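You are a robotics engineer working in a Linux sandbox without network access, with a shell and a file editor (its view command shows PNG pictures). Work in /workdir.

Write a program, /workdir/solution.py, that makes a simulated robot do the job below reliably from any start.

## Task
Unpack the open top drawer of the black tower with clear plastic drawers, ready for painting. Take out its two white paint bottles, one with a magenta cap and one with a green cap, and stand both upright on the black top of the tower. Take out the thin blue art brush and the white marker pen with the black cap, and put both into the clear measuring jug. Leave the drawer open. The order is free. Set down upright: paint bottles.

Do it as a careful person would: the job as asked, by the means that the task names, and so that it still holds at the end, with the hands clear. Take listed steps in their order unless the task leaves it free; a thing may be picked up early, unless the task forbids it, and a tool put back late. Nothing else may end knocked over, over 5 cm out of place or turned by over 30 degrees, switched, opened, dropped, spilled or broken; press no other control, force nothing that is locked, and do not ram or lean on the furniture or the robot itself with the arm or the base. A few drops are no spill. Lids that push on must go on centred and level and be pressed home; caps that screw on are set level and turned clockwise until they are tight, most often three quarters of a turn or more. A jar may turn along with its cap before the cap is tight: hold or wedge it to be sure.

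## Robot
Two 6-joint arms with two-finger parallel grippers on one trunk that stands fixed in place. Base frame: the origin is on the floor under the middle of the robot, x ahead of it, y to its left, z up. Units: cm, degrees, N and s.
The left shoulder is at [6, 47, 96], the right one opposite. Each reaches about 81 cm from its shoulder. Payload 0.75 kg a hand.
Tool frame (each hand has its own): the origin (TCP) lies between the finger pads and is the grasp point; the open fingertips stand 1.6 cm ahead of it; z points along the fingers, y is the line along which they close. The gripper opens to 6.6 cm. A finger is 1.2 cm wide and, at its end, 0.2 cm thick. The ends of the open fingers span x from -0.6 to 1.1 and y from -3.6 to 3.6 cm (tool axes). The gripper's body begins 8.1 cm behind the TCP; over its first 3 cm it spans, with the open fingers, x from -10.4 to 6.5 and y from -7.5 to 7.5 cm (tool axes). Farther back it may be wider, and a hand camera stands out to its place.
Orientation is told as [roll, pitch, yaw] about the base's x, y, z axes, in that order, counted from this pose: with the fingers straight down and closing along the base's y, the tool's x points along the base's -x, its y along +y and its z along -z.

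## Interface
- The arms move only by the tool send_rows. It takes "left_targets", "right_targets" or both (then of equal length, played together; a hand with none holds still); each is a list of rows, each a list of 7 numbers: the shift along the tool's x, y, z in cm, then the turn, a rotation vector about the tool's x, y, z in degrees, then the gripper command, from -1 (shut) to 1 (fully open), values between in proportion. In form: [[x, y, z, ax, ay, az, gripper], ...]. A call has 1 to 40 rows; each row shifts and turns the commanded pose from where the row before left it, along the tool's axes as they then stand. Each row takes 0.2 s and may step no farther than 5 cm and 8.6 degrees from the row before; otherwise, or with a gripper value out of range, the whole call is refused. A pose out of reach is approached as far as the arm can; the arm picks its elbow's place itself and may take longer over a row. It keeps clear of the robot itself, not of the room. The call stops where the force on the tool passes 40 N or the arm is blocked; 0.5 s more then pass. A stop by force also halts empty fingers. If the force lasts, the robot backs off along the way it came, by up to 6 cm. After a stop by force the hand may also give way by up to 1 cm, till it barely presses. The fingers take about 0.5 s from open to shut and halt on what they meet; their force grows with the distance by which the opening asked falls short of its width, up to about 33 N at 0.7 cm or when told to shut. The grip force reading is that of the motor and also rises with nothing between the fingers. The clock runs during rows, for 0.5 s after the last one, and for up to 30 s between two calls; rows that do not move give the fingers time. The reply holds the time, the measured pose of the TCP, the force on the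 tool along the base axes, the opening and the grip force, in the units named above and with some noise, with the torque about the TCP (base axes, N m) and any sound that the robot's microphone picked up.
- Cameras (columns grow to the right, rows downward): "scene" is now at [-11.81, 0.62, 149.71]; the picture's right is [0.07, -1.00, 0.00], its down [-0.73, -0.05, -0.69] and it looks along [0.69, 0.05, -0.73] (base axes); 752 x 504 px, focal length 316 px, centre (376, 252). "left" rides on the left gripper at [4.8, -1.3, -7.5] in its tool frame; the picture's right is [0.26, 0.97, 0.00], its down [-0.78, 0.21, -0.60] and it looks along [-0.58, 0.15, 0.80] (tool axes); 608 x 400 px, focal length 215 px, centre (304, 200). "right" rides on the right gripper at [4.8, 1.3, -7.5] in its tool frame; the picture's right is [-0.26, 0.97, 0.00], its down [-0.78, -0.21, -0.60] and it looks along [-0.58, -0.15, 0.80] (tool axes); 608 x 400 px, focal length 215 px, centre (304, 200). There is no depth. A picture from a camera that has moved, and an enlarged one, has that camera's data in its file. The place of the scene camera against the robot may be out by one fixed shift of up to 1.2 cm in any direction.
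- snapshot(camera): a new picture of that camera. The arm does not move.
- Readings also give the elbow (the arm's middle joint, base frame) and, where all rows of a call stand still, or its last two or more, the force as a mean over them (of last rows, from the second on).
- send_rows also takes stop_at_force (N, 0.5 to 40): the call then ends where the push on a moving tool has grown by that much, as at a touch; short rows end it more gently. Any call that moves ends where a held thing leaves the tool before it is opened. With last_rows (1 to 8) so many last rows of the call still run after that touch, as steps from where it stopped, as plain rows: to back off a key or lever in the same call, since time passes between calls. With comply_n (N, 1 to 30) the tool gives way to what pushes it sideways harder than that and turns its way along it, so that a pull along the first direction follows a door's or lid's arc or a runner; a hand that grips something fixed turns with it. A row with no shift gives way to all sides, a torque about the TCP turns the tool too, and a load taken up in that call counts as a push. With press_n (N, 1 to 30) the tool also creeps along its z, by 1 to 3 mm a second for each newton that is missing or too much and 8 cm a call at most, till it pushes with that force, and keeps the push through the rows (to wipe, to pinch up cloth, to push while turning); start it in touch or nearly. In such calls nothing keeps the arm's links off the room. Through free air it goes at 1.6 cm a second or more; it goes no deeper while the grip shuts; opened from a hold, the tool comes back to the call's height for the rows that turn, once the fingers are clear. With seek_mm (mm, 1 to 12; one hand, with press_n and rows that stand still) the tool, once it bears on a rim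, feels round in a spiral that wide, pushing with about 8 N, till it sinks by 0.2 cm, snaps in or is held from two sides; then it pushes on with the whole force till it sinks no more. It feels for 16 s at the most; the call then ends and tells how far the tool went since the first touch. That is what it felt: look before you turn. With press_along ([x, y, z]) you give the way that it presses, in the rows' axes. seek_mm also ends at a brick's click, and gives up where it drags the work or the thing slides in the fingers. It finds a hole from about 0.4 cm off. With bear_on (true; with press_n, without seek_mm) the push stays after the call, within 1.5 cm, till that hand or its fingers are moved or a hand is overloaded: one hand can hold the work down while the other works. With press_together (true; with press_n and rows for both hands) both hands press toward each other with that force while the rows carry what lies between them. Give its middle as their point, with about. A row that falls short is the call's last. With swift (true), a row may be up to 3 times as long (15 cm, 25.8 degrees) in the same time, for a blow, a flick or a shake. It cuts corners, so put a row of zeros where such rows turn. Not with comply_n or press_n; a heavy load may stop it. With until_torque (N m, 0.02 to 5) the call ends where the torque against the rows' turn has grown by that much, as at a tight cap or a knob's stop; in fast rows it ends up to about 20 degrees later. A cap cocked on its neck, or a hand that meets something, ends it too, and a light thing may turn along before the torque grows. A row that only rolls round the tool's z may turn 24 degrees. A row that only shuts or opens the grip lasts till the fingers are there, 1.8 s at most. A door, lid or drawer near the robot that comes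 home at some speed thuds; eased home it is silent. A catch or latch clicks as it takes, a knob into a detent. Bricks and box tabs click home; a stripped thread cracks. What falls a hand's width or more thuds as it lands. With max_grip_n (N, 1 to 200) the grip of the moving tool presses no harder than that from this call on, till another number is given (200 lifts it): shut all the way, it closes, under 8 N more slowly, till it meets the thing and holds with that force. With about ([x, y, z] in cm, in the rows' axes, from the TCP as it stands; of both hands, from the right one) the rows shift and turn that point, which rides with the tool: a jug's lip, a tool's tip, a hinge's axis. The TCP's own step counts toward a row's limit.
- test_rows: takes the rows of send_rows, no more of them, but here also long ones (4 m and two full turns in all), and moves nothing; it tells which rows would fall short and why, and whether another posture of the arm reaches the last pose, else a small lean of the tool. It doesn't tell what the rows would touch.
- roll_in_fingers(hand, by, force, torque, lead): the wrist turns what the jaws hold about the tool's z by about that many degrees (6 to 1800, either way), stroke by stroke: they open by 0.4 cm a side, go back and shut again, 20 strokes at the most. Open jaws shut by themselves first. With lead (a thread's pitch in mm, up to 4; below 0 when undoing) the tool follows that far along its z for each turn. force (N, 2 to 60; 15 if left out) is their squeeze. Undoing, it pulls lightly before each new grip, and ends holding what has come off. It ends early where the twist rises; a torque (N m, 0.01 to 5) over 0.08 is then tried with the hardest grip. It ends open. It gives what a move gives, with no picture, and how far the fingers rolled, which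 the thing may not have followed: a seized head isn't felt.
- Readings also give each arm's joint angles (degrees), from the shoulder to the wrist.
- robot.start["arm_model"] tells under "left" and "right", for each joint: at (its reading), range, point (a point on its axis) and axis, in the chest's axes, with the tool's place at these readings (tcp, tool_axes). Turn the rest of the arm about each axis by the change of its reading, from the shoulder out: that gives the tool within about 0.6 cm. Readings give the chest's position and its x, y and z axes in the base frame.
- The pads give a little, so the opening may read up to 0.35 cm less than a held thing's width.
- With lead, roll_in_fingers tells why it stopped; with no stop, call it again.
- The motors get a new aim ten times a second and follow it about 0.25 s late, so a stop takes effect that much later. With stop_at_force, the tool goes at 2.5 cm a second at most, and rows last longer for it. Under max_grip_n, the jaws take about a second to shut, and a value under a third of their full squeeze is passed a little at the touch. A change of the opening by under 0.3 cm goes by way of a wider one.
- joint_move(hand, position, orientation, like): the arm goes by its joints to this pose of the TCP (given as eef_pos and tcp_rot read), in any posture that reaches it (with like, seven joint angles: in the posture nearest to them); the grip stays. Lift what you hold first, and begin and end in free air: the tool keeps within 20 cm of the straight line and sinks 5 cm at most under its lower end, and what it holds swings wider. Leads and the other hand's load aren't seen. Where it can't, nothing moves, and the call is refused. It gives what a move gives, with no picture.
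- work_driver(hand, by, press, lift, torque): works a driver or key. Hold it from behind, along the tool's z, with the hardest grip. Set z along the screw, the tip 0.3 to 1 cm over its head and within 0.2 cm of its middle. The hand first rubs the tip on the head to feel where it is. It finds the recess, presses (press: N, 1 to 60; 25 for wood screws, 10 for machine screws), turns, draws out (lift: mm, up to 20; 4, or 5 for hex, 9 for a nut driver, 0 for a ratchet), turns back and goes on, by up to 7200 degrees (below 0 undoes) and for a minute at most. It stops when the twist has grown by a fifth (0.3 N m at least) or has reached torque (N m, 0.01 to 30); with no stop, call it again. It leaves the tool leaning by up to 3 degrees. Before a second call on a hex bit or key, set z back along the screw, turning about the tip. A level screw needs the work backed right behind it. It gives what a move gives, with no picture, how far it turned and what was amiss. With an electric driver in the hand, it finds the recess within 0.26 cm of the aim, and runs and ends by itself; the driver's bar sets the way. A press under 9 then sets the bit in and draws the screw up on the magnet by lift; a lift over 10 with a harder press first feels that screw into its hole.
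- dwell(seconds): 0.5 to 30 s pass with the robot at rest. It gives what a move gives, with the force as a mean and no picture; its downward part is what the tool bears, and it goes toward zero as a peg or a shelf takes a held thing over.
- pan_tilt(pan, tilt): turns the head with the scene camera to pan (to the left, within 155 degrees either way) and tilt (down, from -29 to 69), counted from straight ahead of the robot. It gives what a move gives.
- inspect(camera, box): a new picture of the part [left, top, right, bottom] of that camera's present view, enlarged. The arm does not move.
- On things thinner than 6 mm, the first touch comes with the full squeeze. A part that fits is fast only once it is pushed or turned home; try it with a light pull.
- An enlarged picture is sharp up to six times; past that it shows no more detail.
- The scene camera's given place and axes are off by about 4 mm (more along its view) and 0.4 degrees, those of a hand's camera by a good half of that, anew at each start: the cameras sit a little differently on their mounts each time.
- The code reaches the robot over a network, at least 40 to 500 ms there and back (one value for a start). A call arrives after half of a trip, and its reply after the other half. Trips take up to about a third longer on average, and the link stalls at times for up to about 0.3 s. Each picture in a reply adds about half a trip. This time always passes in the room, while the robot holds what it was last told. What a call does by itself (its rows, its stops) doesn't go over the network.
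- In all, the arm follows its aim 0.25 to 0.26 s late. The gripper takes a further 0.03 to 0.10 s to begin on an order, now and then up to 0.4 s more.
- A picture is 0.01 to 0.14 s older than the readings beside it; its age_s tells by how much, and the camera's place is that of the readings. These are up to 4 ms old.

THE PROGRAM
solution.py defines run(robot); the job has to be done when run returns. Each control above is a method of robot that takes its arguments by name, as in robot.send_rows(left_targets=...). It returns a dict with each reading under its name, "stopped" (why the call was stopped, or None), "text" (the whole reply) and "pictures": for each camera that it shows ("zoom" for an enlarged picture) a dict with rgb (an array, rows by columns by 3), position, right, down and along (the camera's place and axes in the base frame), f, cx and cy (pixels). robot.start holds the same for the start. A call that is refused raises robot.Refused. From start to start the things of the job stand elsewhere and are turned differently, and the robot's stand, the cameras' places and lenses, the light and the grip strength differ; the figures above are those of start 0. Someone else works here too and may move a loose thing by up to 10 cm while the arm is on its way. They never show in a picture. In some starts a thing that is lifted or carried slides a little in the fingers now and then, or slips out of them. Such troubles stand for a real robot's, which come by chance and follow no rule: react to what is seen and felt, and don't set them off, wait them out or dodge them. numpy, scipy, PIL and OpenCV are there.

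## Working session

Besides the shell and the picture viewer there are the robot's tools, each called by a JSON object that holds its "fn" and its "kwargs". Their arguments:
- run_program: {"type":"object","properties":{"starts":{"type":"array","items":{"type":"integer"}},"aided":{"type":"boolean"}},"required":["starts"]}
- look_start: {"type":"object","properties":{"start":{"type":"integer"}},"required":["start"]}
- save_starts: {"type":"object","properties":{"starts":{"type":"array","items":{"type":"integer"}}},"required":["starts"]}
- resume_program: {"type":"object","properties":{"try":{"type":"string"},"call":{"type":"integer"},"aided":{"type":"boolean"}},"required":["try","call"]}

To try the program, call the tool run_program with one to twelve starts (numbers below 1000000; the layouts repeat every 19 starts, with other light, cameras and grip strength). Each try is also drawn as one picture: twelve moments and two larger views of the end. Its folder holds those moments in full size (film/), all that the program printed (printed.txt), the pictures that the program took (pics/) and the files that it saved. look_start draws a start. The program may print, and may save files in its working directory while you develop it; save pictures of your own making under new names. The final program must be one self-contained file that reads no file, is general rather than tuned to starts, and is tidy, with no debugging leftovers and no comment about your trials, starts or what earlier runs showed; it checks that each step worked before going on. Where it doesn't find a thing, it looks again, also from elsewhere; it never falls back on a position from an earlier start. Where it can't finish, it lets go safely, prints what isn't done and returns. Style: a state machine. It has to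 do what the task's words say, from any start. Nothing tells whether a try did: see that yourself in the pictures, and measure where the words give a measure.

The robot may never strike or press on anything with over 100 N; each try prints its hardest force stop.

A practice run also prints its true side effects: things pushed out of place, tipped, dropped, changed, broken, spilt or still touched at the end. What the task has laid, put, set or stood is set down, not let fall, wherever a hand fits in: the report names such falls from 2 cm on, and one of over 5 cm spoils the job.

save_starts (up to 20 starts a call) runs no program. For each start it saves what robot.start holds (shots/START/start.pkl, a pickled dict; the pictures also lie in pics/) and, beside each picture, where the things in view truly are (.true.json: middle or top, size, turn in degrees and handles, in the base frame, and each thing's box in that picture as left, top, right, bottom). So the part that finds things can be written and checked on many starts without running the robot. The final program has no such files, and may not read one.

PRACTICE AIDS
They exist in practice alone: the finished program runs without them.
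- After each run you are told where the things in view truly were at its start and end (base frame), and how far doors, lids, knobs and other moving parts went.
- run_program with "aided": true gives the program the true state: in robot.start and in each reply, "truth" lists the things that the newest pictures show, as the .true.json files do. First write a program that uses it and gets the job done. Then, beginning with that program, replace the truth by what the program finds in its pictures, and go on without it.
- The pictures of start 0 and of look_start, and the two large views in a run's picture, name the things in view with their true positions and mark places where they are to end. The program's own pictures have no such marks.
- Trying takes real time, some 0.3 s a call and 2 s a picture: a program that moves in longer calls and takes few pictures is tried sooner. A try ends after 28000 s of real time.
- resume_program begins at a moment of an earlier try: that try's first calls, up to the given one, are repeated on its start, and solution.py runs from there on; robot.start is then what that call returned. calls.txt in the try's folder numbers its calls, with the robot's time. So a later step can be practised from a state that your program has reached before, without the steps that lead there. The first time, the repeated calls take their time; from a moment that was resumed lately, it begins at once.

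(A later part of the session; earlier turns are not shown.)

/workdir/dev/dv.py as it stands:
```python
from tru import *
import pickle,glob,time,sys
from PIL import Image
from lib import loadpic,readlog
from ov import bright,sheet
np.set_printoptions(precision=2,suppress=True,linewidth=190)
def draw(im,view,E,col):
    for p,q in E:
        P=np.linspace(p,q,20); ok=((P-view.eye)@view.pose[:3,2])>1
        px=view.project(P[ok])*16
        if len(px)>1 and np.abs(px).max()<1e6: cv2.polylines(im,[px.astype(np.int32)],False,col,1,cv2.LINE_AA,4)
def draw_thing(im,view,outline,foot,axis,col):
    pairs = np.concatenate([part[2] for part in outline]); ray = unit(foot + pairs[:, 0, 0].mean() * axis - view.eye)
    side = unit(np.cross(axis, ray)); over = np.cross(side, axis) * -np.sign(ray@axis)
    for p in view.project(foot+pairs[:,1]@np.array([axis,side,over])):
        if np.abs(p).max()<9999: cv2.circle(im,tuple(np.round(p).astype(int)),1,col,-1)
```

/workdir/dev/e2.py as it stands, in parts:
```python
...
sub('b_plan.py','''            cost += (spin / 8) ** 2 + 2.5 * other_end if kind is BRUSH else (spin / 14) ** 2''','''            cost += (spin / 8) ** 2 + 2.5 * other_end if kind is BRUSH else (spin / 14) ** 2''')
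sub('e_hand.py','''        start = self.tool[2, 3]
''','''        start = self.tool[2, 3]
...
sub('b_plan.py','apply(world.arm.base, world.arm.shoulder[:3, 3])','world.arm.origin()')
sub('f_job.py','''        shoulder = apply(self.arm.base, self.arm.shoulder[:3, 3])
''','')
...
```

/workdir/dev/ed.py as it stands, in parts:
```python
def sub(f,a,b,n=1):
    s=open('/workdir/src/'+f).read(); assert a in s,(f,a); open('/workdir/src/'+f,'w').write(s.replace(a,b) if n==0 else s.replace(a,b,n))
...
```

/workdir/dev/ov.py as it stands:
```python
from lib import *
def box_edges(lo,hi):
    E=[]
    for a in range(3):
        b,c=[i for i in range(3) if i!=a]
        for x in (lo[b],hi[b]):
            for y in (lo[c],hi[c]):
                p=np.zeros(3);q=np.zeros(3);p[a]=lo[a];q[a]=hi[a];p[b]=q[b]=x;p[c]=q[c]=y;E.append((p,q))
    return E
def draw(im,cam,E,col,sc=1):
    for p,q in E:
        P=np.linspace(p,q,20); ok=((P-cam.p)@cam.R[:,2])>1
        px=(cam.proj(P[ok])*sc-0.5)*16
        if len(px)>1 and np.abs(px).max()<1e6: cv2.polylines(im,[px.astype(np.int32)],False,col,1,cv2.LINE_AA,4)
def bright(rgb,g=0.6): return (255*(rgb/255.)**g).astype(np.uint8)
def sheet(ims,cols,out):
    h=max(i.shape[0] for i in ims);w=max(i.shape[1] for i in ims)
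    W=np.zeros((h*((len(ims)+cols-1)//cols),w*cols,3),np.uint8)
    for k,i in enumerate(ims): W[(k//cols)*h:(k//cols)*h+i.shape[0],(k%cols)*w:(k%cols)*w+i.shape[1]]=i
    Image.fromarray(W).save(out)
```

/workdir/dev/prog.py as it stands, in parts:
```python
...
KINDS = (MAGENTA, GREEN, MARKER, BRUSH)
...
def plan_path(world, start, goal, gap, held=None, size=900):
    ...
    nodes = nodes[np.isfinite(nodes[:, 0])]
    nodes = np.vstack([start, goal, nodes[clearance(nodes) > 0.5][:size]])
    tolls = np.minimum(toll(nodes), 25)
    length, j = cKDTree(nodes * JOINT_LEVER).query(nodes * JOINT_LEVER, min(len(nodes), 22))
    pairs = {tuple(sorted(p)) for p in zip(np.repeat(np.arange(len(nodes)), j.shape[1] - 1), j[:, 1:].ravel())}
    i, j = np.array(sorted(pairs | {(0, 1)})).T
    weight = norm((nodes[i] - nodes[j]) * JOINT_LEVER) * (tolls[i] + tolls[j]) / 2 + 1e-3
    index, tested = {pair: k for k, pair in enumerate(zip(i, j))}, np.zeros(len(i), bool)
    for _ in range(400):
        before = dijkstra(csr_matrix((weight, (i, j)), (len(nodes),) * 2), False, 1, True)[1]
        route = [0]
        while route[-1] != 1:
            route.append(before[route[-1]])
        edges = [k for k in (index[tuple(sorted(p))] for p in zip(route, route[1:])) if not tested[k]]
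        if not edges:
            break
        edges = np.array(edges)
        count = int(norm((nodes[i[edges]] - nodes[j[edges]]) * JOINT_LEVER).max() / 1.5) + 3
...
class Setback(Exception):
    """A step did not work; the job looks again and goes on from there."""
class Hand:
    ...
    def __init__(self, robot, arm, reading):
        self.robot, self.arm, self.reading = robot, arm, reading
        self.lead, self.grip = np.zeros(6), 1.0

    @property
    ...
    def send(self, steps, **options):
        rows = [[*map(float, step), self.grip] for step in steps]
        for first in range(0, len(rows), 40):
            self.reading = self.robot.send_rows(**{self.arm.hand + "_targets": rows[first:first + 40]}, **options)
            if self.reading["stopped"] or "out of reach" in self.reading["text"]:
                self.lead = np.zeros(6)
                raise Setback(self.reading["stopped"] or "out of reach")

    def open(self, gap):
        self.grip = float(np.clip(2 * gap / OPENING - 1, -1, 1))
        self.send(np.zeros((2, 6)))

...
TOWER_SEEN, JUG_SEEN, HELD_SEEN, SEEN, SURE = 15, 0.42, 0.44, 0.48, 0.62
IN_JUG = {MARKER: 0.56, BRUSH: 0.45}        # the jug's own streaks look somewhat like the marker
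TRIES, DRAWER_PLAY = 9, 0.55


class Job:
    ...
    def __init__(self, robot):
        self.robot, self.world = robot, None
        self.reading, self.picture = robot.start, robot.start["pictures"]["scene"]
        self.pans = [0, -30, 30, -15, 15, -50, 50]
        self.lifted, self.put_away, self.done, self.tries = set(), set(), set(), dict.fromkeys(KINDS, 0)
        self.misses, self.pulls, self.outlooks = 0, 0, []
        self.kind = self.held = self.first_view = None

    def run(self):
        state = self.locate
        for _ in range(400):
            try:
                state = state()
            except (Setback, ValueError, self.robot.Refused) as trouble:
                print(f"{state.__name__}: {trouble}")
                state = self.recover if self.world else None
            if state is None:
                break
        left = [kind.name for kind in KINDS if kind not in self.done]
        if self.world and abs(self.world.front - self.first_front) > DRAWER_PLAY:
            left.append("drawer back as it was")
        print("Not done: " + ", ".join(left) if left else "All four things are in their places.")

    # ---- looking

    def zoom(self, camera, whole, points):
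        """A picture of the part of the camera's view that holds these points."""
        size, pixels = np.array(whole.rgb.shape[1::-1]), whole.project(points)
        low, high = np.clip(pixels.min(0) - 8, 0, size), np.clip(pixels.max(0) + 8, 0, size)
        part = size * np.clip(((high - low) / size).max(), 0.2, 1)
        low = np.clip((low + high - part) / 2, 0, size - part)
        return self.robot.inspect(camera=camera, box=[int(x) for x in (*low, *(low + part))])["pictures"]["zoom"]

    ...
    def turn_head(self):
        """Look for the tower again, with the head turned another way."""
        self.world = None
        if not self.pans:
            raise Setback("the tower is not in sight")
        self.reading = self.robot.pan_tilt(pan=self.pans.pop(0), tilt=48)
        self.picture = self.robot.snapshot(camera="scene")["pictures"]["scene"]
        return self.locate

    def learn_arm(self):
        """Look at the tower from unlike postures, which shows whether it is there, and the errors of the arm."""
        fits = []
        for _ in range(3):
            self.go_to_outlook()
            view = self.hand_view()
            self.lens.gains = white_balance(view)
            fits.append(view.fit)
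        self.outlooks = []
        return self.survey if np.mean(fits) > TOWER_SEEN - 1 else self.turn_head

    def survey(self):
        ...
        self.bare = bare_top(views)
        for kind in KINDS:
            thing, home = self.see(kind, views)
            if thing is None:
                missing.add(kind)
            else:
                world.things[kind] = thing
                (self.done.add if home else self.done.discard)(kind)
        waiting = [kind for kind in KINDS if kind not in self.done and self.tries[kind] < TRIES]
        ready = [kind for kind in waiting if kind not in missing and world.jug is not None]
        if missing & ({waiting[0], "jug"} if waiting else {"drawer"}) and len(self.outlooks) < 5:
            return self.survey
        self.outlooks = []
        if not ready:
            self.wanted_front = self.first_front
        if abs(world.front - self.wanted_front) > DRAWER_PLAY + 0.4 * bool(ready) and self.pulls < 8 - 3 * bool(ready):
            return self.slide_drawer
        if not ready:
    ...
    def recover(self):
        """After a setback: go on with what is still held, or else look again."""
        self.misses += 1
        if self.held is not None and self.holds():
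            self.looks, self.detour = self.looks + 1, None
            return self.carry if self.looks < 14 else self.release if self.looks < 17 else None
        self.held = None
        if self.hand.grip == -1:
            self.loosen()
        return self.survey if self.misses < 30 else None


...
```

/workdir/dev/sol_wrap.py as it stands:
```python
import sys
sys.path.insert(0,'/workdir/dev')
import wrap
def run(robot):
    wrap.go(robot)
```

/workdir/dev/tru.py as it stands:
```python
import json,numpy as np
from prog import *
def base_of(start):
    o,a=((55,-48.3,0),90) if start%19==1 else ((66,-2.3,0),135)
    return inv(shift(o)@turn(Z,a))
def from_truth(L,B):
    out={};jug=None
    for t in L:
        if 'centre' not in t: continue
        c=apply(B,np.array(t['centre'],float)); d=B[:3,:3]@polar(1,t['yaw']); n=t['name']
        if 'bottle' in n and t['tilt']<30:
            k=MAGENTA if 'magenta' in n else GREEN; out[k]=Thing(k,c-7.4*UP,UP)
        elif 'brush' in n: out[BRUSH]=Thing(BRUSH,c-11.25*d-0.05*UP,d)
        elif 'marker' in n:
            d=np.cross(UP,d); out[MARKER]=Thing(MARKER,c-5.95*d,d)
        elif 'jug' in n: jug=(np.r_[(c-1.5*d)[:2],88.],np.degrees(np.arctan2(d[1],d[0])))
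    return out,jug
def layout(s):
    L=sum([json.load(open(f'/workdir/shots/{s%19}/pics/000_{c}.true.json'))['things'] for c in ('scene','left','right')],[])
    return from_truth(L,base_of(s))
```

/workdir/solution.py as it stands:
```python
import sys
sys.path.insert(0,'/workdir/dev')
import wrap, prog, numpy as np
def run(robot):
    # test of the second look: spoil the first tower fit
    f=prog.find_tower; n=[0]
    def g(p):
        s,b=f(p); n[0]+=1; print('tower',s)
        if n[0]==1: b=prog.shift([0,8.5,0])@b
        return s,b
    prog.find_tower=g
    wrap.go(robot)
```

```bash
cd /workdir/dev; python3 - <<'E'
from dv import *
import collections,re
C=collections.Counter()
for p in glob.glob('/workdir/runs/0[12]*/trace.txt'):
    for l in open(p):
        if 'PRINT' in l: C[re.sub(r'[\d.]+','N',l.split('PRINT')[1].strip())[:150]]+=1
for k,v in C.most_common(40): print(v,k)
E
```

```text
74 All four things are in their placesN
18 take: the fingers have missed the art brush
17 carry: stopped in row N (left hand): the held thing left the tool; the commanded pose is now the measured one
14 take: stopped in row N (left hand): the force on the tool passed its limit at N N (the readings are from after the stop); the commanded pose is now th
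14 approach: stopped in row N (left hand): the force on the tool passed its limit at N N (the readings are from after the stop); the commanded pose is no
9 take_aim: the art brush is not where it was
8 approach: no grasp with room for the hand
6 Not done: art brush
5 approach: stopped in row N (left hand): the arm was blocked (hand on something outside); the commanded pose is now the measured one
4 take_aim: the magenta paint bottle is not where it was
4 take: stopped in row N (left hand): the held thing left the tool; the commanded pose is now the measured one
4 carry: stopped in row N (right hand): the held thing left the tool; the commanded pose is now the measured one
3 survey: stopped in row N (left hand): the held thing left the tool; the commanded pose is now the measured one
3 survey: stopped in row N (left hand): the force on the tool passed its limit at N N (the readings are from after the stop); the commanded pose is now 
2 set_down: the bottle has not met the top
2 take: the green paint bottle has left the fingers
2 survey: stopped in row N (right hand): the held thing left the tool; the commanded pose is now the measured one
2 take: the magenta paint bottle has left the fingers
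1 take: out of reach
1 take: the fingers have missed the magenta paint bottle
1 take: stopped in row N (left hand): the arm was blocked (forearm on something outside); the commanded pose is now the measured one
1 Not done: green paint bottle, marker pen, art brush
1 take: stopped in row N (right hand): the force on the tool passed its limit at N N (the readings are from after the stop); the commanded pose is now t
1 Not done: marker pen
1 take: stopped in row N (right hand): the held thing left the tool; the commanded pose is now the measured one
1 take: the marker pen has left the fingers
1 learn_arm: out of reach
1 set_down: stopped in row N (left hand): the held thing left the tool; the commanded pose is now the measured one
1 Not done: marker pen, drawer back as it was
```

```bash
cd /workdir/dev; python3 - <<'E'
from ed import *
sub('e_hand.py','''        self.lead, self.grip = np.zeros(6), 1.0
''','''        self.lead, self.grip, self.bumps = np.zeros(6), 1.0, 0
''')
sub('e_hand.py','''            if self.reading["stopped"] or "out of reach" in self.reading["text"]:
                self.lead = np.zeros(6)
                raise Setback(self.reading["stopped"] or "out of reach")
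''','''            stopped = self.reading["stopped"] or ""
            if stopped or "out of reach" in self.reading["text"]:
                self.lead = np.zeros(6)
                self.bumps += "force" in stopped or "blocked" in stopped
                raise Setback(stopped or "out of reach")
''')
sub('f_job.py','TRIES, DRAWER_PLAY = 9, 0.55\n','TRIES, MISSES, BUMPS, DRAWER_PLAY = 9, 30, 5, 0.55\nPANS = (0, -30, 30, -15, 15, -50, 50)\n')
sub('f_job.py','''        self.pans = [0, -30, 30, -15, 15, -50, 50]
''','')
sub('f_job.py','self.misses, self.pulls, self.outlooks = 0, 0, []','self.misses, self.pulls, self.turns, self.outlooks = 0, 0, 0, []')
sub('f_job.py','''        for _ in range(400):
            try:''','''        while state:
            try:''')
sub('f_job.py','''            if state is None:
                break
''','')
sub('f_job.py','''        if not self.pans:
            raise Setback("the tower is not in sight")
        self.reading = self.robot.pan_tilt(pan=self.pans.pop(0), tilt=48)
''','''        if self.turns == len(PANS):
            raise Setback("the tower is not in sight")
        self.reading = self.robot.pan_tilt(pan=PANS[self.turns], tilt=48)
        self.turns += 1
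''')
sub('f_job.py','np.mean(fits) > TOWER_SEEN - 1 else','np.mean(fits) > TOWER_SEEN + 2 - self.turns else')
sub('f_job.py','''        """After a setback: go on with what is still held, or else look again."""
        self.misses += 1
''','''        """After a setback: go on with what is still held, or else look again. After too many, put it down and stop."""
        self.misses += 1
        give_up = self.misses >= MISSES or self.hand.bumps >= BUMPS
''')
sub('f_job.py','''            return self.carry if self.looks < 14 else self.release if self.looks < 17 else None
''','''            if self.looks < 14:
                return self.lay_down if give_up else self.carry
            return self.release if self.looks < 17 else None
''')
sub('f_job.py','return self.survey if self.misses < 30 else None','return None if give_up else self.survey')
sub('f_job.py','''        waiting = [kind for kind in KINDS if kind not in self.done and self.tries[kind] < TRIES]
''','''        waiting = [kind for kind in KINDS if kind not in self.done and self.tries[kind] < TRIES and not self.gives_up()]
''')
sub('f_job.py','''        give_up = self.misses >= MISSES or self.hand.bumps >= BUMPS
''','')
sub('f_job.py','if give_up else','if self.gives_up() else',0)
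sub('f_job.py','''    # ---- looking
''','''    def gives_up(self):
        return self.misses >= MISSES or self.hand.bumps >= BUMPS

    # ---- looking
''')
E
python3 build.py; awk 'length>120' prog.py; sed -n '/^class Job/,/# ---- looking/p;/def recover/,$p' prog.py
```

```text
1675 lines
class Job:
    """The state machine: each state is a method that returns the next one."""

    def __init__(self, robot):
        self.robot, self.world = robot, None
        self.reading, self.picture = robot.start, robot.start["pictures"]["scene"]
        self.lifted, self.put_away, self.done, self.tries = set(), set(), set(), dict.fromkeys(KINDS, 0)
        self.misses, self.pulls, self.turns, self.outlooks = 0, 0, 0, []
        self.kind = self.held = self.first_view = None

    def run(self):
        state = self.locate
        while state:
            try:
                state = state()
            except (Setback, ValueError, self.robot.Refused) as trouble:
                print(f"{state.__name__}: {trouble}")
                state = self.recover if self.world else None
        left = [kind.name for kind in KINDS if kind not in self.done]
        if self.world and abs(self.world.front - self.first_front) > DRAWER_PLAY:
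            left.append("drawer back as it was")
        print("Not done: " + ", ".join(left) if left else "All four things are in their places.")

    def gives_up(self):
        return self.misses >= MISSES or self.hand.bumps >= BUMPS

    # ---- looking
    def recover(self):
        """After a setback: go on with what is still held, or else look again. After too many, put it down and stop."""
        self.misses += 1
        if self.held is not None and self.holds():
            self.looks, self.detour = self.looks + 1, None
            if self.looks < 14:
                return self.lay_down if self.gives_up() else self.carry
            return self.release if self.looks < 17 else None
        self.held = None
        if self.hand.grip == -1:
            self.loosen()
        return None if self.gives_up() else self.survey


def run(robot):
    Job(robot).run()
```

{"fn": "run_program", "kwargs": {"starts": [213], "aided": true}}

```text
start 213: the program ran to its end; ended at 405 s after 146 calls; force stops 0; side effects: none; picture: runs/026_start213/film.png
truly, at the start (base frame, cm): magenta paint bottle middle [24.7, 18.5, 73.9], turned 21.0 degrees; plastic drawer tower top top [66.0, -2.3, 88.0], turned -135.0 degrees; sea green paint bottle middle [57.6, 22.3, 73.9], turned 57.0 degrees; art brush middle [47.3, 12.0, 67.0], turned 122.0 degrees; measuring jug middle [61.9, 13.2, 95.2], turned -141.0 degrees; marker pen middle [34.7, 20.5, 67.5], turned 135.0 degrees; lid middle [24.7, 18.5, 80.8], turned 21.0 degrees
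truly, at the end (base frame, cm): magenta paint bottle middle [48.8, -1.9, 95.4], turned 142.0 degrees; sea green paint bottle middle [52.4, 4.2, 95.4], turned 25.0 degrees; art brush middle [64.8, 13.3, 97.7], turned -45.0 degrees; measuring jug middle [62.0, 13.2, 95.2], turned -141.0 degrees; marker pen middle [64.4, 12.2, 95.2], turned 38.0 degrees; lid middle [52.4, 4.2, 102.2], turned 25.0 degrees; lid middle [48.8, -1.9, 102.2], turned 142.0 degrees; marker cap middle [62.8, 13.6, 90.6], turned 38.0 degrees; tower's top drawer middle [45.7, 17.9, 72.9], slid to 27.83 (shut 0.0, open 30.4)
truly, parts that move: tower's top drawer slides from 0 (shut) to 304 (open) mm: 280 at the start, 278.3 to 280 on the way, 278.3 at the end; tower's second drawer slides from 0 (shut) to 304 (open) mm: 0 at the start, 0 to 0 on the way, 0 at the end
tower 26.445841298896106
tower 23.85524848528858
take: the fingers have missed the art brush
All four things are in their places.
```

```bash
cd /workdir; cp dev/sol_wrap.py solution.py
```

```text
(no output)
```

{"fn": "run_program", "kwargs": {"starts": [230,231,232,233,234,235,236,237,238,239,240,241], "aided": true}}

```text
start 230: the program ran to its end; ended at 468 s after 198 calls; force stops 0; side effects: none; picture: runs/027_start230/film.png
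truly, at the start (base frame, cm): magenta paint bottle middle [42.9, 5.9, 73.9], turned -29.0 degrees; plastic drawer tower top top [66.0, -2.3, 88.0], turned -135.0 degrees; sea green paint bottle middle [42.4, 35.3, 73.9], turned 2.0 degrees; art brush middle [54.0, 14.2, 67.0], turned 108.0 degrees; measuring jug middle [50.4, 0.2, 95.2], turned -121.0 degrees; marker pen middle [34.7, 20.5, 67.5], turned 135.0 degrees; lid middle [42.9, 5.9, 80.8], turned -29.0 degrees
truly, at the end (base frame, cm): magenta paint bottle middle [63.6, 11.7, 95.4], turned -17.0 degrees; sea green paint bottle middle [65.9, 19.2, 95.4], turned -146.0 degrees; art brush middle [51.7, -1.2, 97.9], turned -33.0 degrees; measuring jug middle [50.5, 0.1, 95.2], turned -121.0 degrees; marker pen middle [52.7, 0.4, 95.0], turned 18.0 degrees; lid middle [65.9, 19.2, 102.2], turned -146.0 degrees; lid middle [63.6, 11.7, 102.2], turned -17.0 degrees; marker cap middle [51.2, 2.3, 90.6], turned 18.0 degrees; tower's top drawer middle [45.6, 18.1, 72.9], slid to 28.04 (shut 0.0, open 30.4)
truly, parts that move: tower's top drawer slides from 0 (shut) to 304 (open) mm: 280 at the start, 279.7 to 299.1 on the way, 280.4 at the end; tower's second drawer slides from 0 (shut) to 304 (open) mm: 0 at the start, 0 to 0 on the way, 0 at the end; tower's third drawer slides from 0 (shut) to 304 (open) mm: 0 at the start, 0 to 0 on the way, 0 at the end
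take_aim: the art brush is not where it was
All four things are in their places.

start 231: the program ran to its end; ended at 484 s after 200 calls; force stops 0; side effects: none; picture: runs/027_start231/film.png
truly, at the start (base frame, cm): magenta paint bottle middle [37.5, 12.2, 73.9], turned 127.0 degrees; sea green paint bottle middle [44.0, 35.8, 73.9], turned 176.0 degrees; art brush middle [53.3, 16.5, 67.0], turned -13.0 degrees; measuring jug middle [56.9, 4.3, 95.2], turned -139.0 degrees; marker pen middle [34.7, 20.5, 67.5], turned 135.0 degrees; lid middle [37.5, 12.2, 80.8], turned 127.0 degrees
truly, at the end (base frame, cm): magenta paint bottle middle [65.8, 16.6, 95.4], turned -167.0 degrees; plastic drawer tower top top [66.0, -2.3, 88.0], turned -135.0 degrees; sea green paint bottle middle [45.5, -2.8, 95.4], turned 50.0 degrees; art brush middle [58.8, 3.3, 97.7], turned -37.0 degrees; measuring jug middle [56.9, 4.3, 95.2], turned -139.0 degrees; marker pen middle [60.2, 4.0, 95.3], turned 55.0 degrees; lid middle [65.8, 16.6, 102.2], turned -167.0 degrees; tower's top drawer middle [45.7, 18.0, 72.9], slid to 27.89 (shut 0.0, open 30.4); marker cap middle [58.3, 4.6, 90.6], turned 55.0 degrees; lid middle [45.5, -2.8, 102.2], turned 50.0 degrees
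truly, parts that move: tower's top drawer slides from 0 (shut) to 304 (open) mm: 280 at the start, 278.9 to 298.6 on the way, 278.9 at the end; tower's second drawer slides from 0 (shut) to 304 (open) mm: 0 at the start, 0 to 0 on the way, 0 at the end
carry: stopped in row 11 (left hand): the held thing left the tool; the commanded pose is now the measured one
All four things are in their places.

start 232: the program ran to its end; ended at 396 s after 138 calls; force stops 0; side effects: none; picture: runs/027_start232/film.png
truly, at the start (base frame, cm): magenta paint bottle middle [24.7, 18.5, 73.9], turned 21.0 degrees; plastic drawer tower top top [66.0, -2.3, 88.0], turned -135.0 degrees; sea green paint bottle middle [57.6, 22.3, 73.9], turned 57.0 degrees; art brush middle [47.3, 12.0, 67.0], turned 122.0 degrees; measuring jug middle [61.9, 13.2, 95.2], turned -141.0 degrees; marker pen middle [34.7, 20.5, 67.5], turned 135.0 degrees; lid middle [24.7, 18.5, 80.8], turned 21.0 degrees
truly, at the end (base frame, cm): magenta paint bottle middle [49.4, -2.1, 95.4], turned 141.0 degrees; sea green paint bottle middle [52.8, 4.6, 95.4], turned 49.0 degrees; art brush middle [64.9, 13.9, 97.7], turned -14.0 degrees; measuring jug middle [62.0, 13.2, 95.2], turned -141.0 degrees; marker pen middle [64.4, 12.6, 95.1], turned 36.0 degrees; lid middle [52.8, 4.6, 102.2], turned 49.0 degrees; lid middle [49.4, -2.1, 102.2], turned 141.0 degrees; marker cap middle [63.1, 14.6, 90.6], turned 36.0 degrees; tower's top drawer middle [45.9, 17.8, 72.9], slid to 27.63 (shut 0.0, open 30.4)
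truly, parts that move: tower's top drawer slides from 0 (shut) to 304 (open) mm: 280 at the start, 276.3 to 280 on the way, 276.3 at the end; tower's second drawer slides from 0 (shut) to 304 (open) mm: 0 at the start, 0 to 0 on the way, 0 at the end
take_aim: the art brush is not where it was
All four things are in their places.

start 233: the program ran to its end; ended at 315 s after 133 calls; force stops 0; side effects: none; picture: runs/027_start233/film.png
truly, at the start (base frame, cm): magenta paint bottle middle [37.1, 5.9, 73.9], turned 170.0 degrees; plastic drawer tower top top [66.0, -2.3, 88.0], turned -135.0 degrees; sea green paint bottle middle [40.5, 31.3, 73.9], turned -37.0 degrees; art brush middle [57.1, 18.0, 67.0], turned 148.0 degrees; measuring jug middle [55.4, -0.6, 95.2], turned -135.0 degrees; marker pen middle [34.7, 20.5, 67.5], turned 135.0 degrees; lid middle [40.5, 31.3, 80.8], turned -37.0 degrees; lid middle [37.1, 5.9, 80.8], turned 170.0 degrees
truly, at the end (base frame, cm): magenta paint bottle middle [64.5, 13.4, 95.4], turned -117.0 degrees; sea green paint bottle middle [45.0, -2.6, 95.4], turned 176.0 degrees; art brush middle [57.8, -0.8, 97.7], turned -47.0 degrees; measuring jug middle [55.4, -0.6, 95.2], turned -135.0 degrees; marker pen middle [57.2, -1.7, 95.2], turned 28.0 degrees; lid middle [64.5, 13.4, 102.2], turned -117.0 degrees; lid middle [45.0, -2.6, 102.2], turned 176.0 degrees; tower's top drawer middle [45.9, 17.8, 72.9], slid to 27.58 (shut 0.0, open 30.4); marker cap middle [56.2, 0.2, 90.6], turned 28.0 degrees
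truly, parts that move: tower's top drawer slides from 0 (shut) to 304 (open) mm: 280 at the start, 275.8 to 280 on the way, 275.8 at the end; tower's second drawer slides from 0 (shut) to 304 (open) mm: 0 at the start, 0 to 0 on the way, 0 at the end
All four things are in their places.

start 234: the program ran to its end; ended at 414 s after 178 calls; force stops 0; side effects: none; picture: runs/027_start234/film.png
truly, at the start (base frame, cm): magenta paint bottle middle [39.5, 5.6, 73.9], turned 175.0 degrees; sea green paint bottle middle [54.8, 29.8, 73.9], turned 98.0 degrees; art brush middle [50.9, 22.6, 67.0], turned -37.0 degrees; measuring jug middle [57.7, 2.2, 95.2], turned -101.0 degrees; marker pen middle [34.7, 20.5, 67.5], turned 135.0 degrees; lid middle [39.5, 5.6, 80.8], turned 175.0 degrees
truly, at the end (base frame, cm): magenta paint bottle middle [65.5, 14.6, 95.4], turned -132.0 degrees; sea green paint bottle middle [47.6, -2.7, 95.4], turned 21.0 degrees; art brush middle [58.7, 9.2, 99.3], turned 57.0 degrees; measuring jug middle [57.7, 2.2, 95.2], turned -101.0 degrees; marker pen middle [59.6, 2.6, 95.1], turned 52.0 degrees; lid middle [47.6, -2.7, 102.2], turned 21.0 degrees; lid middle [65.5, 14.6, 102.2], turned -132.0 degrees
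truly, parts that move: tower's top drawer slides from 0 (shut) to 304 (open) mm: 280 at the start, 276.3 to 280 on the way, 276.3 at the end; tower's second drawer slides from 0 (shut) to 304 (open) mm: 0 at the start, 0 to 0 on the way, 0 at the end; tower's third drawer slides from 0 (shut) to 304 (open) mm: 0 at the start, 0 to 0 on the way, 0 at the end
take: the fingers have missed the art brush
All four things are in their places.

start 235: the program ran to its end; ended at 380 s after 157 calls; force stops 0; side effects: none; picture: runs/027_start235/film.png
truly, at the start (base frame, cm): magenta paint bottle middle [42.1, 2.3, 73.9], turned 123.0 degrees; plastic drawer tower top top [66.0, -2.3, 88.0], turned -135.0 degrees; sea green paint bottle middle [54.4, 30.8, 73.9], turned 19.0 degrees; art brush middle [48.4, 18.0, 67.0], turned -87.0 degrees; measuring jug middle [56.7, 1.9, 95.2], turned 161.0 degrees; marker pen middle [34.7, 20.5, 67.5], turned 135.0 degrees
truly, at the end (base frame, cm): magenta paint bottle middle [66.3, 14.5, 95.4], turned 170.0 degrees; plastic drawer tower top top [66.0, -2.3, 88.0], turned -135.0 degrees; sea green paint bottle middle [46.3, -2.8, 95.4], turned -55.0 degrees; art brush middle [56.6, 6.0, 99.5], turned 95.0 degrees; measuring jug middle [56.7, 1.9, 95.2], turned 161.0 degrees; marker pen middle [59.9, 0.1, 95.1], turned 30.0 degrees; lid middle [66.3, 14.5, 102.2], turned 170.0 degrees; lid middle [46.3, -2.8, 102.2], turned -55.0 degrees; tower's top drawer middle [45.7, 18.0, 72.9], slid to 27.89 (shut 0.0, open 30.4); marker cap middle [58.0, 1.5, 90.6], turned 30.0 degrees
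truly, parts that move: tower's top drawer slides from 0 (shut) to 304 (open) mm: 280 at the start, 278.9 to 280 on the way, 278.9 at the end; tower's second drawer slides from 0 (shut) to 304 (open) mm: 0 at the start, 0 to 0 on the way, 0 at the end; tower's third drawer slides from 0 (shut) to 304 (open) mm: 0 at the start, 0 to 0 on the way, 0 at the end
carry: stopped in row 19 (left hand): the held thing left the tool; the commanded pose is now the measured one
take: stopped in row 6 (left hand): the held thing left the tool; the commanded pose is now the measured one
All four things are in their places.

start 236: the program ran to its end; ended at 444 s after 161 calls; force stops 0; side effects: none; picture: runs/027_start236/film.png
truly, at the start (base frame, cm): magenta paint bottle middle [36.9, 7.8, 73.9], turned 103.0 degrees; plastic drawer tower top top [66.0, -2.3, 88.0], turned -135.0 degrees; sea green paint bottle middle [54.2, 27.8, 73.9], turned 10.0 degrees; art brush middle [49.9, 15.8, 67.0], turned 141.0 degrees; measuring jug middle [55.4, -2.6, 95.2], turned 55.0 degrees; marker pen middle [34.7, 20.5, 67.5], turned 135.0 degrees; lid middle [36.9, 7.8, 80.8], turned 103.0 degrees
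truly, at the end (base frame, cm): magenta paint bottle middle [63.8, 12.2, 95.4], turned 169.0 degrees; plastic drawer tower top top [66.0, -2.3, 88.0], turned -135.0 degrees; sea green paint bottle middle [56.6, 8.9, 95.4], turned -81.0 degrees; art brush middle [51.6, 0.0, 99.5], turned 133.0 degrees; measuring jug middle [55.4, -2.6, 95.2], turned 55.0 degrees; marker pen middle [56.6, -4.3, 95.2], turned 51.0 degrees; lid middle [56.6, 8.9, 102.2], turned -81.0 degrees; lid middle [63.8, 12.2, 102.2], turned 169.0 degrees; tower's top drawer middle [45.7, 17.9, 72.9], slid to 27.79 (shut 0.0, open 30.4); marker cap middle [54.3, -4.1, 90.6], turned 51.0 degrees
truly, parts that move: tower's top drawer slides from 0 (shut) to 304 (open) mm: 280 at the start, 277.9 to 280 on the way, 277.9 at the end; tower's second drawer slides from 0 (shut) to 304 (open) mm: 0 at the start, 0 to 0 on the way, 0 at the end
All four things are in their places.

start 237: the program ran to its end; ended at 350 s after 132 calls; force stops 0; side effects: none; picture: runs/027_start237/film.png
truly, at the start (base frame, cm): magenta paint bottle middle [45.2, 10.3, 73.9], turned 156.0 degrees; plastic drawer tower top top [66.0, -2.3, 88.0], turned -135.0 degrees; sea green paint bottle middle [51.6, 21.9, 73.9], turned -65.0 degrees; art brush middle [41.3, 19.1, 67.0], turned -136.0 degrees; measuring jug middle [52.9, -1.6, 95.2], turned -130.0 degrees; marker pen middle [34.7, 20.5, 67.5], turned 135.0 degrees; lid middle [45.2, 10.3, 80.8], turned 156.0 degrees
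truly, at the end (base frame, cm): magenta paint bottle middle [63.2, 11.6, 95.4], turned 169.0 degrees; plastic drawer tower top top [66.0, -2.3, 88.0], turned -135.0 degrees; sea green paint bottle middle [66.5, 18.8, 95.4], turned -122.0 degrees; art brush middle [50.2, 2.8, 99.6], turned 146.0 degrees; measuring jug middle [52.9, -1.6, 95.2], turned -130.0 degrees; marker pen middle [55.7, -0.6, 95.0], turned 47.0 degrees; lid middle [66.5, 18.8, 102.2], turned -122.0 degrees; lid middle [63.2, 11.6, 102.2], turned 169.0 degrees; tower's top drawer middle [45.7, 17.9, 72.9], slid to 27.86 (shut 0.0, open 30.4); marker cap middle [53.2, -1.3, 90.7], turned 47.0 degrees
truly, parts that move: tower's top drawer slides from 0 (shut) to 304 (open) mm: 280 at the start, 278.2 to 280 on the way, 278.6 at the end; tower's second drawer slides from 0 (shut) to 304 (open) mm: 0 at the start, 0 to 0 on the way, 0 at the end
All four things are in their places.

start 238: the program ran to its end; ended at 349 s after 146 calls; force stops 0; side effects: none; picture: runs/027_start238/film.png
truly, at the start (base frame, cm): magenta paint bottle middle [38.9, 10.2, 73.9], turned 121.0 degrees; plastic drawer tower top top [66.0, -2.3, 88.0], turned -135.0 degrees; sea green paint bottle middle [48.9, 29.5, 73.9], turned -81.0 degrees; art brush middle [53.2, 19.3, 67.0], turned 44.0 degrees; measuring jug middle [61.1, 5.7, 95.2], turned 108.0 degrees; marker pen middle [34.7, 20.5, 67.5], turned 135.0 degrees; lid middle [38.9, 10.2, 80.8], turned 121.0 degrees
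truly, at the end (base frame, cm): magenta paint bottle middle [47.8, -2.6, 95.4], turned 150.0 degrees; sea green paint bottle middle [66.4, 18.9, 95.4], turned -176.0 degrees; art brush middle [59.5, 6.2, 98.1], turned 163.0 degrees; measuring jug middle [61.2, 5.7, 95.2], turned 108.0 degrees; marker pen middle [63.4, 3.2, 95.1], turned 55.0 degrees; lid middle [66.4, 18.9, 102.2], turned -176.0 degrees; lid middle [47.8, -2.6, 102.2], turned 150.0 degrees; tower's top drawer middle [45.9, 17.8, 72.9], slid to 27.59 (shut 0.0, open 30.4); marker cap middle [61.2, 4.1, 90.6], turned 55.0 degrees
truly, parts that move: tower's top drawer slides from 0 (shut) to 304 (open) mm: 280 at the start, 275.9 to 280 on the way, 275.9 at the end; tower's second drawer slides from 0 (shut) to 304 (open) mm: 0 at the start, 0 to 0 on the way, 0 at the end
take_aim: the art brush is not where it was
All four things are in their places.

start 239: the program ran to its end; ended at 442 s after 183 calls; force stops 0; side effects: none; picture: runs/027_start239/film.png
truly, at the start (base frame, cm): magenta paint bottle middle [38.0, 12.1, 73.9], turned 89.0 degrees; plastic drawer tower top top [66.0, -2.3, 88.0], turned -135.0 degrees; sea green paint bottle middle [45.0, 28.6, 73.9], turned 74.0 degrees; art brush middle [58.5, 14.3, 67.0], turned -111.0 degrees; measuring jug middle [53.1, -1.9, 95.2], turned 6.0 degrees; marker pen middle [34.7, 20.5, 67.5], turned 135.0 degrees; lid middle [38.0, 12.1, 80.8], turned 89.0 degrees; lid middle [45.0, 28.6, 80.8], turned 74.0 degrees
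truly, at the end (base frame, cm): magenta paint bottle middle [60.9, 10.7, 95.4], turned 135.0 degrees; plastic drawer tower top top [66.0, -2.3, 88.0], turned -135.0 degrees; sea green paint bottle middle [65.4, 17.8, 95.4], turned -27.0 degrees; art brush middle [51.1, -3.8, 97.8], turned -101.0 degrees; measuring jug middle [53.1, -1.9, 95.2], turned 6.0 degrees; marker pen middle [52.7, -3.9, 95.1], turned 22.0 degrees; lid middle [65.4, 17.8, 102.2], turned -27.0 degrees; lid middle [60.9, 10.7, 102.2], turned 135.0 degrees; tower's top drawer middle [45.4, 18.2, 72.9], slid to 28.23 (shut 0.0, open 30.4); marker cap middle [51.5, -1.9, 90.6], turned 22.0 degrees
truly, parts that move: tower's top drawer slides from 0 (shut) to 304 (open) mm: 280 at the start, 279.2 to 300.2 on the way, 282.3 at the end; tower's second drawer slides from 0 (shut) to 304 (open) mm: 0 at the start, 0 to 0 on the way, 0 at the end
All four things are in their places.

start 240: the program ran to its end; ended at 551 s after 200 calls; force stops 0; side effects: paint green tipped; paint green was dropped, not set down; sea green paint bottle was let fall 6 cm into its place; picture: runs/027_start240/film.png
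truly, at the start (base frame, cm): magenta paint bottle middle [42.4, 7.1, 73.9], turned -70.0 degrees; plastic drawer tower top top [66.0, -2.3, 88.0], turned -135.0 degrees; sea green paint bottle middle [56.4, 24.0, 73.9], turned 175.0 degrees; art brush middle [58.0, 14.9, 67.0], turned 38.0 degrees; measuring jug middle [60.0, 3.3, 95.2], turned -143.0 degrees; marker pen middle [34.7, 20.5, 67.5], turned 135.0 degrees
truly, at the end (base frame, cm): magenta paint bottle middle [46.9, -2.8, 95.4], turned -66.0 degrees; sea green paint bottle middle [60.2, 24.7, 69.1], turned 45.0 degrees; art brush middle [62.6, 3.0, 97.7], turned -52.0 degrees; measuring jug middle [60.0, 3.3, 95.2], turned -143.0 degrees; marker pen middle [59.5, 4.9, 95.5], turned 67.0 degrees; tower's top drawer middle [45.7, 18.0, 72.9], slid to 27.91 (shut 0.0, open 30.4); lid middle [46.9, -2.8, 102.2], turned -66.0 degrees; marker cap middle [59.4, 4.7, 90.4], turned 67.0 degrees
truly, parts that move: tower's top drawer slides from 0 (shut) to 304 (open) mm: 280 at the start, 278.1 to 301.4 on the way, 279.1 at the end; tower's second drawer slides from 0 (shut) to 304 (open) mm: 0 at the start, 0 to 0 on the way, 0 at the end; tower's third drawer slides from 0 (shut) to 304 (open) mm: 0 at the start, 0 to 0 on the way, 0 at the end
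carry: stopped in row 11 (left hand): the held thing left the tool; the commanded pose is now the measured one
approach: no grasp with room for the hand
approach: no grasp with room for the hand
approach: no grasp with room for the hand
approach: no grasp with room for the hand
approach: no grasp with room for the hand
approach: no grasp with room for the hand
approach: no grasp with room for the hand
approach: no grasp with room for the hand
Not done: green paint bottle

start 241: the program ran to its end; ended at 450 s after 186 calls; force stops 0; side effects: none; picture: runs/027_start241/film.png
truly, at the start (base frame, cm): magenta paint bottle middle [40.2, 4.8, 73.9], turned 74.0 degrees; sea green paint bottle middle [54.2, 30.1, 73.9], turned -57.0 degrees; art brush middle [58.1, 15.2, 67.0], turned 66.0 degrees; measuring jug middle [51.9, -1.3, 95.2], turned -100.0 degrees; marker pen middle [34.7, 20.5, 67.5], turned 135.0 degrees; lid middle [40.2, 4.8, 80.8], turned 74.0 degrees
truly, at the end (base frame, cm): magenta paint bottle middle [64.1, 11.4, 95.4], turned 118.0 degrees; plastic drawer tower top top [66.0, -2.3, 88.0], turned -135.0 degrees; sea green paint bottle middle [65.7, 19.8, 95.4], turned -148.0 degrees; art brush middle [53.9, -0.3, 97.8], turned -21.0 degrees; measuring jug middle [51.9, -1.3, 95.2], turned -100.0 degrees; marker pen middle [54.2, 0.4, 95.1], turned 48.0 degrees; lid middle [65.7, 19.8, 102.2], turned -148.0 degrees; lid middle [64.1, 11.4, 102.2], turned 118.0 degrees; tower's top drawer middle [45.5, 18.2, 72.9], slid to 28.17 (shut 0.0, open 30.4); marker cap middle [51.8, -0.1, 90.7], turned 48.0 degrees
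truly, parts that move: tower's top drawer slides from 0 (shut) to 304 (open) mm: 280 at the start, 279.8 to 300.8 on the way, 281.7 at the end; tower's second drawer slides from 0 (shut) to 304 (open) mm: 0 at the start, 0 to 0 on the way, 0 at the end; tower's third drawer slides from 0 (shut) to 304 (open) mm: 0 at the start, 0 to 0 on the way, 0 at the end
All four things are in their places.
```

```bash
cd /workdir/dev; grep -v "find_lying\|calibrate\|find_jug\|find_in_jug\|magenta\|find_upright cup" ../runs/027_start240/trace.txt | cut -c1-200 | sed -n 10,90p; grep "green" ../runs/027_start240/trace.txt | grep find_ | tail -12
```

```text
[15]    end take_aim tcp [26.98  7.41 85.86] q [ -28.7   31.6  118.8 -118.8   52.8  -29.2] gap 6.57 front 47.2 cpu 0.3
[20]    end take tcp [23.5   9.91 83.58] q [ -33.7   37.7  111.1 -121.8   49.   -30.5] gap 2.7 front 47.2 cpu 0.1 held [-13.62   0.     4.55] [ 0.95  0.   -0.33]
[20]    best_put [  0.85   0.85 -22.8   -0.53   0.1    1.8 ] cost 1.6
[21]    end carry tcp [ 23.6    9.23 104.65] q [-28.   20.8  88.2 -74.1  63.8 -83.9] gap 2.7 front 47.2 cpu 1.4 held [-13.62   0.     4.55] [ 0.95  0.   -0.33]
[23]    end check_load tcp [ 23.61   9.24 104.62] q [-28.   20.8  88.2 -74.1  63.8 -83.9] gap 2.7 front 47.2 cpu 0.9 held [-13.33  -0.14   4.94] [ 0.94  0.   -0.35]
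[23]    best_put [  0.85   0.85 -23.03   0.64   0.98   0.  ] cost 1.4
[24]    end carry tcp [ 13.64  13.6  106.22] q [-41.5  25.6  78.3 -73.2  30.1 -98.9] gap 2.7 front 47.2 cpu 1.2 held [-13.33  -0.14   4.94] [ 0.94  0.   -0.35]
[26]    end check_load tcp [ 13.51  13.43 106.11] q [-41.5  25.6  78.3 -73.2  30.1 -98.9] gap 2.7 front 47.2 cpu 0.6 held [-13.68  -0.01   4.93] [ 0.94  0.01 -0.34]
[35]    touch True from 105.33 to 102.25 tips 101.54 foot [13.17 13.88 87.71]
[38]    end set_down tcp [ 17.54  11.57 105.76] q [-38.6  18.6  90.6 -83.1  31.9 -87.9] gap 5.28 front 47.2 cpu 0.1
[42]    find_upright green p 66.5 [8, 9] 0.92 [ 25.22 -11.92  66.5 ] [0. 0. 1.]
[42]    end survey tcp [ 43.59  -2.34 109.56] q [-23.1  -5.4  89.9 -10.1  89.1  28.7] gap 6.57 front 47.2 cpu 3.6
[42] == approach green paint bottle
[42]    best_grasp [ 0.   14.3  79.    0.74 -0.3   3.15  0.38] cost 1.6
[44]    end approach tcp [28.16 -7.62 84.28] q [-46.9  40.  112.  113.9  63.2  25. ] gap 6.3 front 47.2 cpu 2.0
[44] == take_aim green paint bottle
[45]    find_near green p [10] 0.98 [ 25.31 -12.03  66.56] [0. 0. 1.]
[45]    end take_aim tcp [28.13 -7.57 84.34] q [-46.9  40.  112.  113.9  63.2  25. ] gap 6.3 front 47.2 cpu 0.3
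[45] == take green paint bottle
[50]    end take tcp [ 25.57 -11.87  83.1 ] q [-40.7  44.8 104.9 119.4  59.9  24.7] gap 2.68 front 47.2 cpu 0.0 held [-13.97  -0.     2.83] [ 0.98  0.   -0.19]
[50] == carry green paint bottle
[50]    best_put [  0.81  -0.81 -24.62   0.26  -0.37   0.99] cost 1.8
[51]    end carry tcp [ 25.91 -10.35  95.24] q [-46.4  34.7  95.4  95.3  70.8  47.5] gap 0.0 front 47.2 cpu 1.6 held [-13.97  -0.     2.83] [ 0.98  0.   -0.19]
[51] PRINT carry: stopped in row 11 (left hand): the held thing left the tool; the commanded pose is now the measured one
[51] == recover green paint bottle
[51]    end recover tcp [ 25.91 -10.35  95.24] q [-46.4  34.7  95.4  95.3  70.8  47.5] gap 0.0 front 47.2 cpu 0.0
[51] == survey green paint bottle
[55]    find_upright green p 66.5 [11, 12] 0.38 [29.35 -9.87 66.5 ] [0. 0. 1.]
[55]    find_upright green p 88.0 [11, 12] 0.30 [18.69 18.83 88.  ] [0. 0. 1.]
[55]    end survey tcp [ 43.86   0.34 109.03] q [-29.7  -7.6  93.   -5.8  87.   20.6] gap 6.58 front 47.0 cpu 3.8
[55] == approach green paint bottle
[55]    best_grasp [ 0.    6.   15.    0.71 -0.66  1.4  -0.69] cost inf
[55]    end approach tcp [ 43.86   0.34 109.03] q [-29.7  -7.6  93.   -5.8  87.   20.6] gap 6.58 front 47.0 cpu 0.8
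[55] == slide_drawer green paint bottle
[65]    end slide_drawer tcp [ 43.57 -17.95  92.16] q [-8.  16.4 94.7 -0.3 68.  35.1] gap 4.45 front 49.3 cpu 0.9
[65] == survey green paint bottle
[69]    find_upright green p 66.5 [13, 14] 0.48 [ 32.07 -12.06  66.5 ] [0. 0. 1.]
[69]    find_upright green p 88.0 [13, 14] 0.31 [18.07 18.46 88.  ] [0. 0. 1.]
[69]    end survey tcp [ 45.14  -7.58 107.18] q [-10.   -3.8  93.8 -18.2  86.1  49. ] gap 6.62 front 49.35 cpu 3.4
[69] == approach green paint bottle
[69]    best_grasp [ 1.    6.   95.    0.99 -1.    3.4   0.33] cost 708.8
[69]    best_detour [ 1.    3.8  88.22  0.3  -1.    1.51  0.14] cost 234.1
[69]    end approach tcp [ 45.14  -7.58 107.18] q [-10.   -3.8  93.8 -18.2  86.1  49. ] gap 6.62 front 49.35 cpu 9.4
[69] PRINT approach: no grasp with room for the hand
[69] == recover green paint bottle
[69]    end recover tcp [ 45.14  -7.58 107.18] q [-10.   -3.8  93.8 -18.2  86.1  49. ] gap 6.62 front 49.35 cpu 0.0
[69] == survey green paint bottle
[72]    find_upright green p 66.5 [15, 16] 0.47 [ 31.88 -11.84  66.5 ] [0. 0. 1.]
[72]    find_upright green p 88.0 [15, 16] 0.29 [18.03 18.44 88.  ] [0. 0. 1.]
[72]    end survey tcp [ 44.25  -6.08 106.62] q [-14.   -2.8  93.3 -16.1  86.2  43.3] gap 6.62 front 49.35 cpu 3.7
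[72] == approach green paint bottle
[72]    best_grasp [ 1.    6.   95.    0.25 -1.    3.4   0.04] cost 709.3
[72]    best_detour [ 1.    3.8  88.3   0.82 -1.    3.1  -0.41] cost 234.8
[72]    end approach tcp [ 44.25  -6.08 106.62] q [-14.   -2.8  93.3 -16.1  86.2  43.3] gap 6.62 front 49.35 cpu 11.2
[72] PRINT approach: no grasp with room for the hand
[72] == recover green paint bottle
[72]    end recover tcp [ 44.25  -6.08 106.62] q [-14.   -2.8  93.3 -16.1  86.2  43.3] gap 6.62 front 49.35 cpu 0.0
[72] == survey green paint bottle
[75]    find_upright green p 66.5 [17, 18] 0.46 [ 31.73 -11.46  66.5 ] [0. 0. 1.]
[75]    find_upright green p 88.0 [17, 18] 0.29 [18.03 18.45 88.  ] [0. 0. 1.]
[75]    end survey tcp [ 44.46  -5.38 107.12] q [-15.2  -5.3  95.1 -15.4  84.3  40.9] gap 6.62 front 49.35 cpu 3.8
[75] == approach green paint bottle
[75]    best_grasp [ 1.    6.   95.    0.3  -1.    3.4  -0.68] cost 709.0
[75]    best_detour [ 1.    3.8  88.25  0.79 -1.    3.09  0.36] cost 233.7
[75]    end approach tcp [ 44.46  -5.38 107.12] q [-15.2  -5.3  95.1 -15.4  84.3  40.9] gap 6.62 front 49.35 cpu 9.5
[75] PRINT approach: no grasp with room for the hand
[75] == recover green paint bottle
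[75]    end recover tcp [ 44.46  -5.38 107.12] q [-15.2  -5.3  95.1 -15.4  84.3  40.9] gap 6.62 front 49.35 cpu 0.0
[75] == survey green paint bottle
[78]    find_upright green p 66.5 [19, 20] 0.47 [ 32.07 -11.62  66.5 ] [0. 0. 1.]
[78]    find_upright green p 88.0 [19, 20] 0.29 [18.03 18.45 88.  ] [0. 0. 1.]
[78]    end survey tcp [ 44.55  -5.83 105.66] q [-13.6  -4.4  97.1 -17.   82.9  43.7] gap 6.62 front 49.35 cpu 3.4
[78] == approach green paint bottle
[78]    best_grasp [ 1.    6.   95.    1.   -1.    3.4  -0.07] cost 709.3
[78]    best_detour [ 1.    3.8  88.27  0.46 -1.    2.97  0.44] cost 234.1
[78]    end approach tcp [ 44.55  -5.83 105.66] q [-13.6  -4.4  97.1 -17.   82.9  43.7] gap 6.62 front 49.35 cpu 11.8
[78] PRINT approach: no grasp with room for the hand
[78] == recover green paint bottle
[78]    end recover tcp [ 44.55  -5.83 105.66] q [-13.6  -4.4  97.1 -17.   82.9  43.7] gap 6.62 front 49.35 cpu 0.0
[78] == survey green paint bottle
[81]    find_upright green p 66.5 [21, 22] 0.48 [ 32.25 -11.93  66.5 ] [0. 0. 1.]
[159]    find_lying green p 66.5 [41, 42] 0.84 [ 32.58 -14.9   69.1 ] [-1.   -0.01  0.  ]
[159]    find_upright green p 66.5 [41, 42] 0.27 [33.63 -2.22 66.5 ] [0. 0. 1.]
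[159]    find_lying green p 88.0 [41, 42] 0.27 [-12.58  12.88  90.6 ] [ 0.01 -1.    0.  ]
[159]    find_upright green p 88.0 [41, 42] 0.29 [18.03 18.45 88.  ] [0. 0. 1.]
[188]    find_lying green p 66.5 [50, 51] 0.85 [ 32.55 -14.94  69.1 ] [-1.   -0.01  0.  ]
[188]    find_upright green p 66.5 [50, 51] 0.26 [24.36 -4.83 66.5 ] [0. 0. 1.]
[188]    find_lying green p 88.0 [50, 51] 0.26 [-14.68  12.67  90.6 ] [-0. -1.  0.]
[188]    find_upright green p 88.0 [50, 51] 0.30 [18.73 18.85 88.  ] [0. 0. 1.]
[200]    find_lying green p 66.5 [52, 53] 0.84 [ 30.57 -15.1   69.1 ] [-1.  0.  0.]
[200]    find_upright green p 66.5 [52, 53] 0.34 [31.19 -2.33 66.5 ] [0. 0. 1.]
[200]    find_lying green p 88.0 [52, 53] 0.26 [-14.73  11.37  90.6 ] [ 0.03 -1.    0.  ]
[200]    find_upright green p 88.0 [52, 53] 0.31 [18.26 18.56 88.  ] [0. 0. 1.]
```

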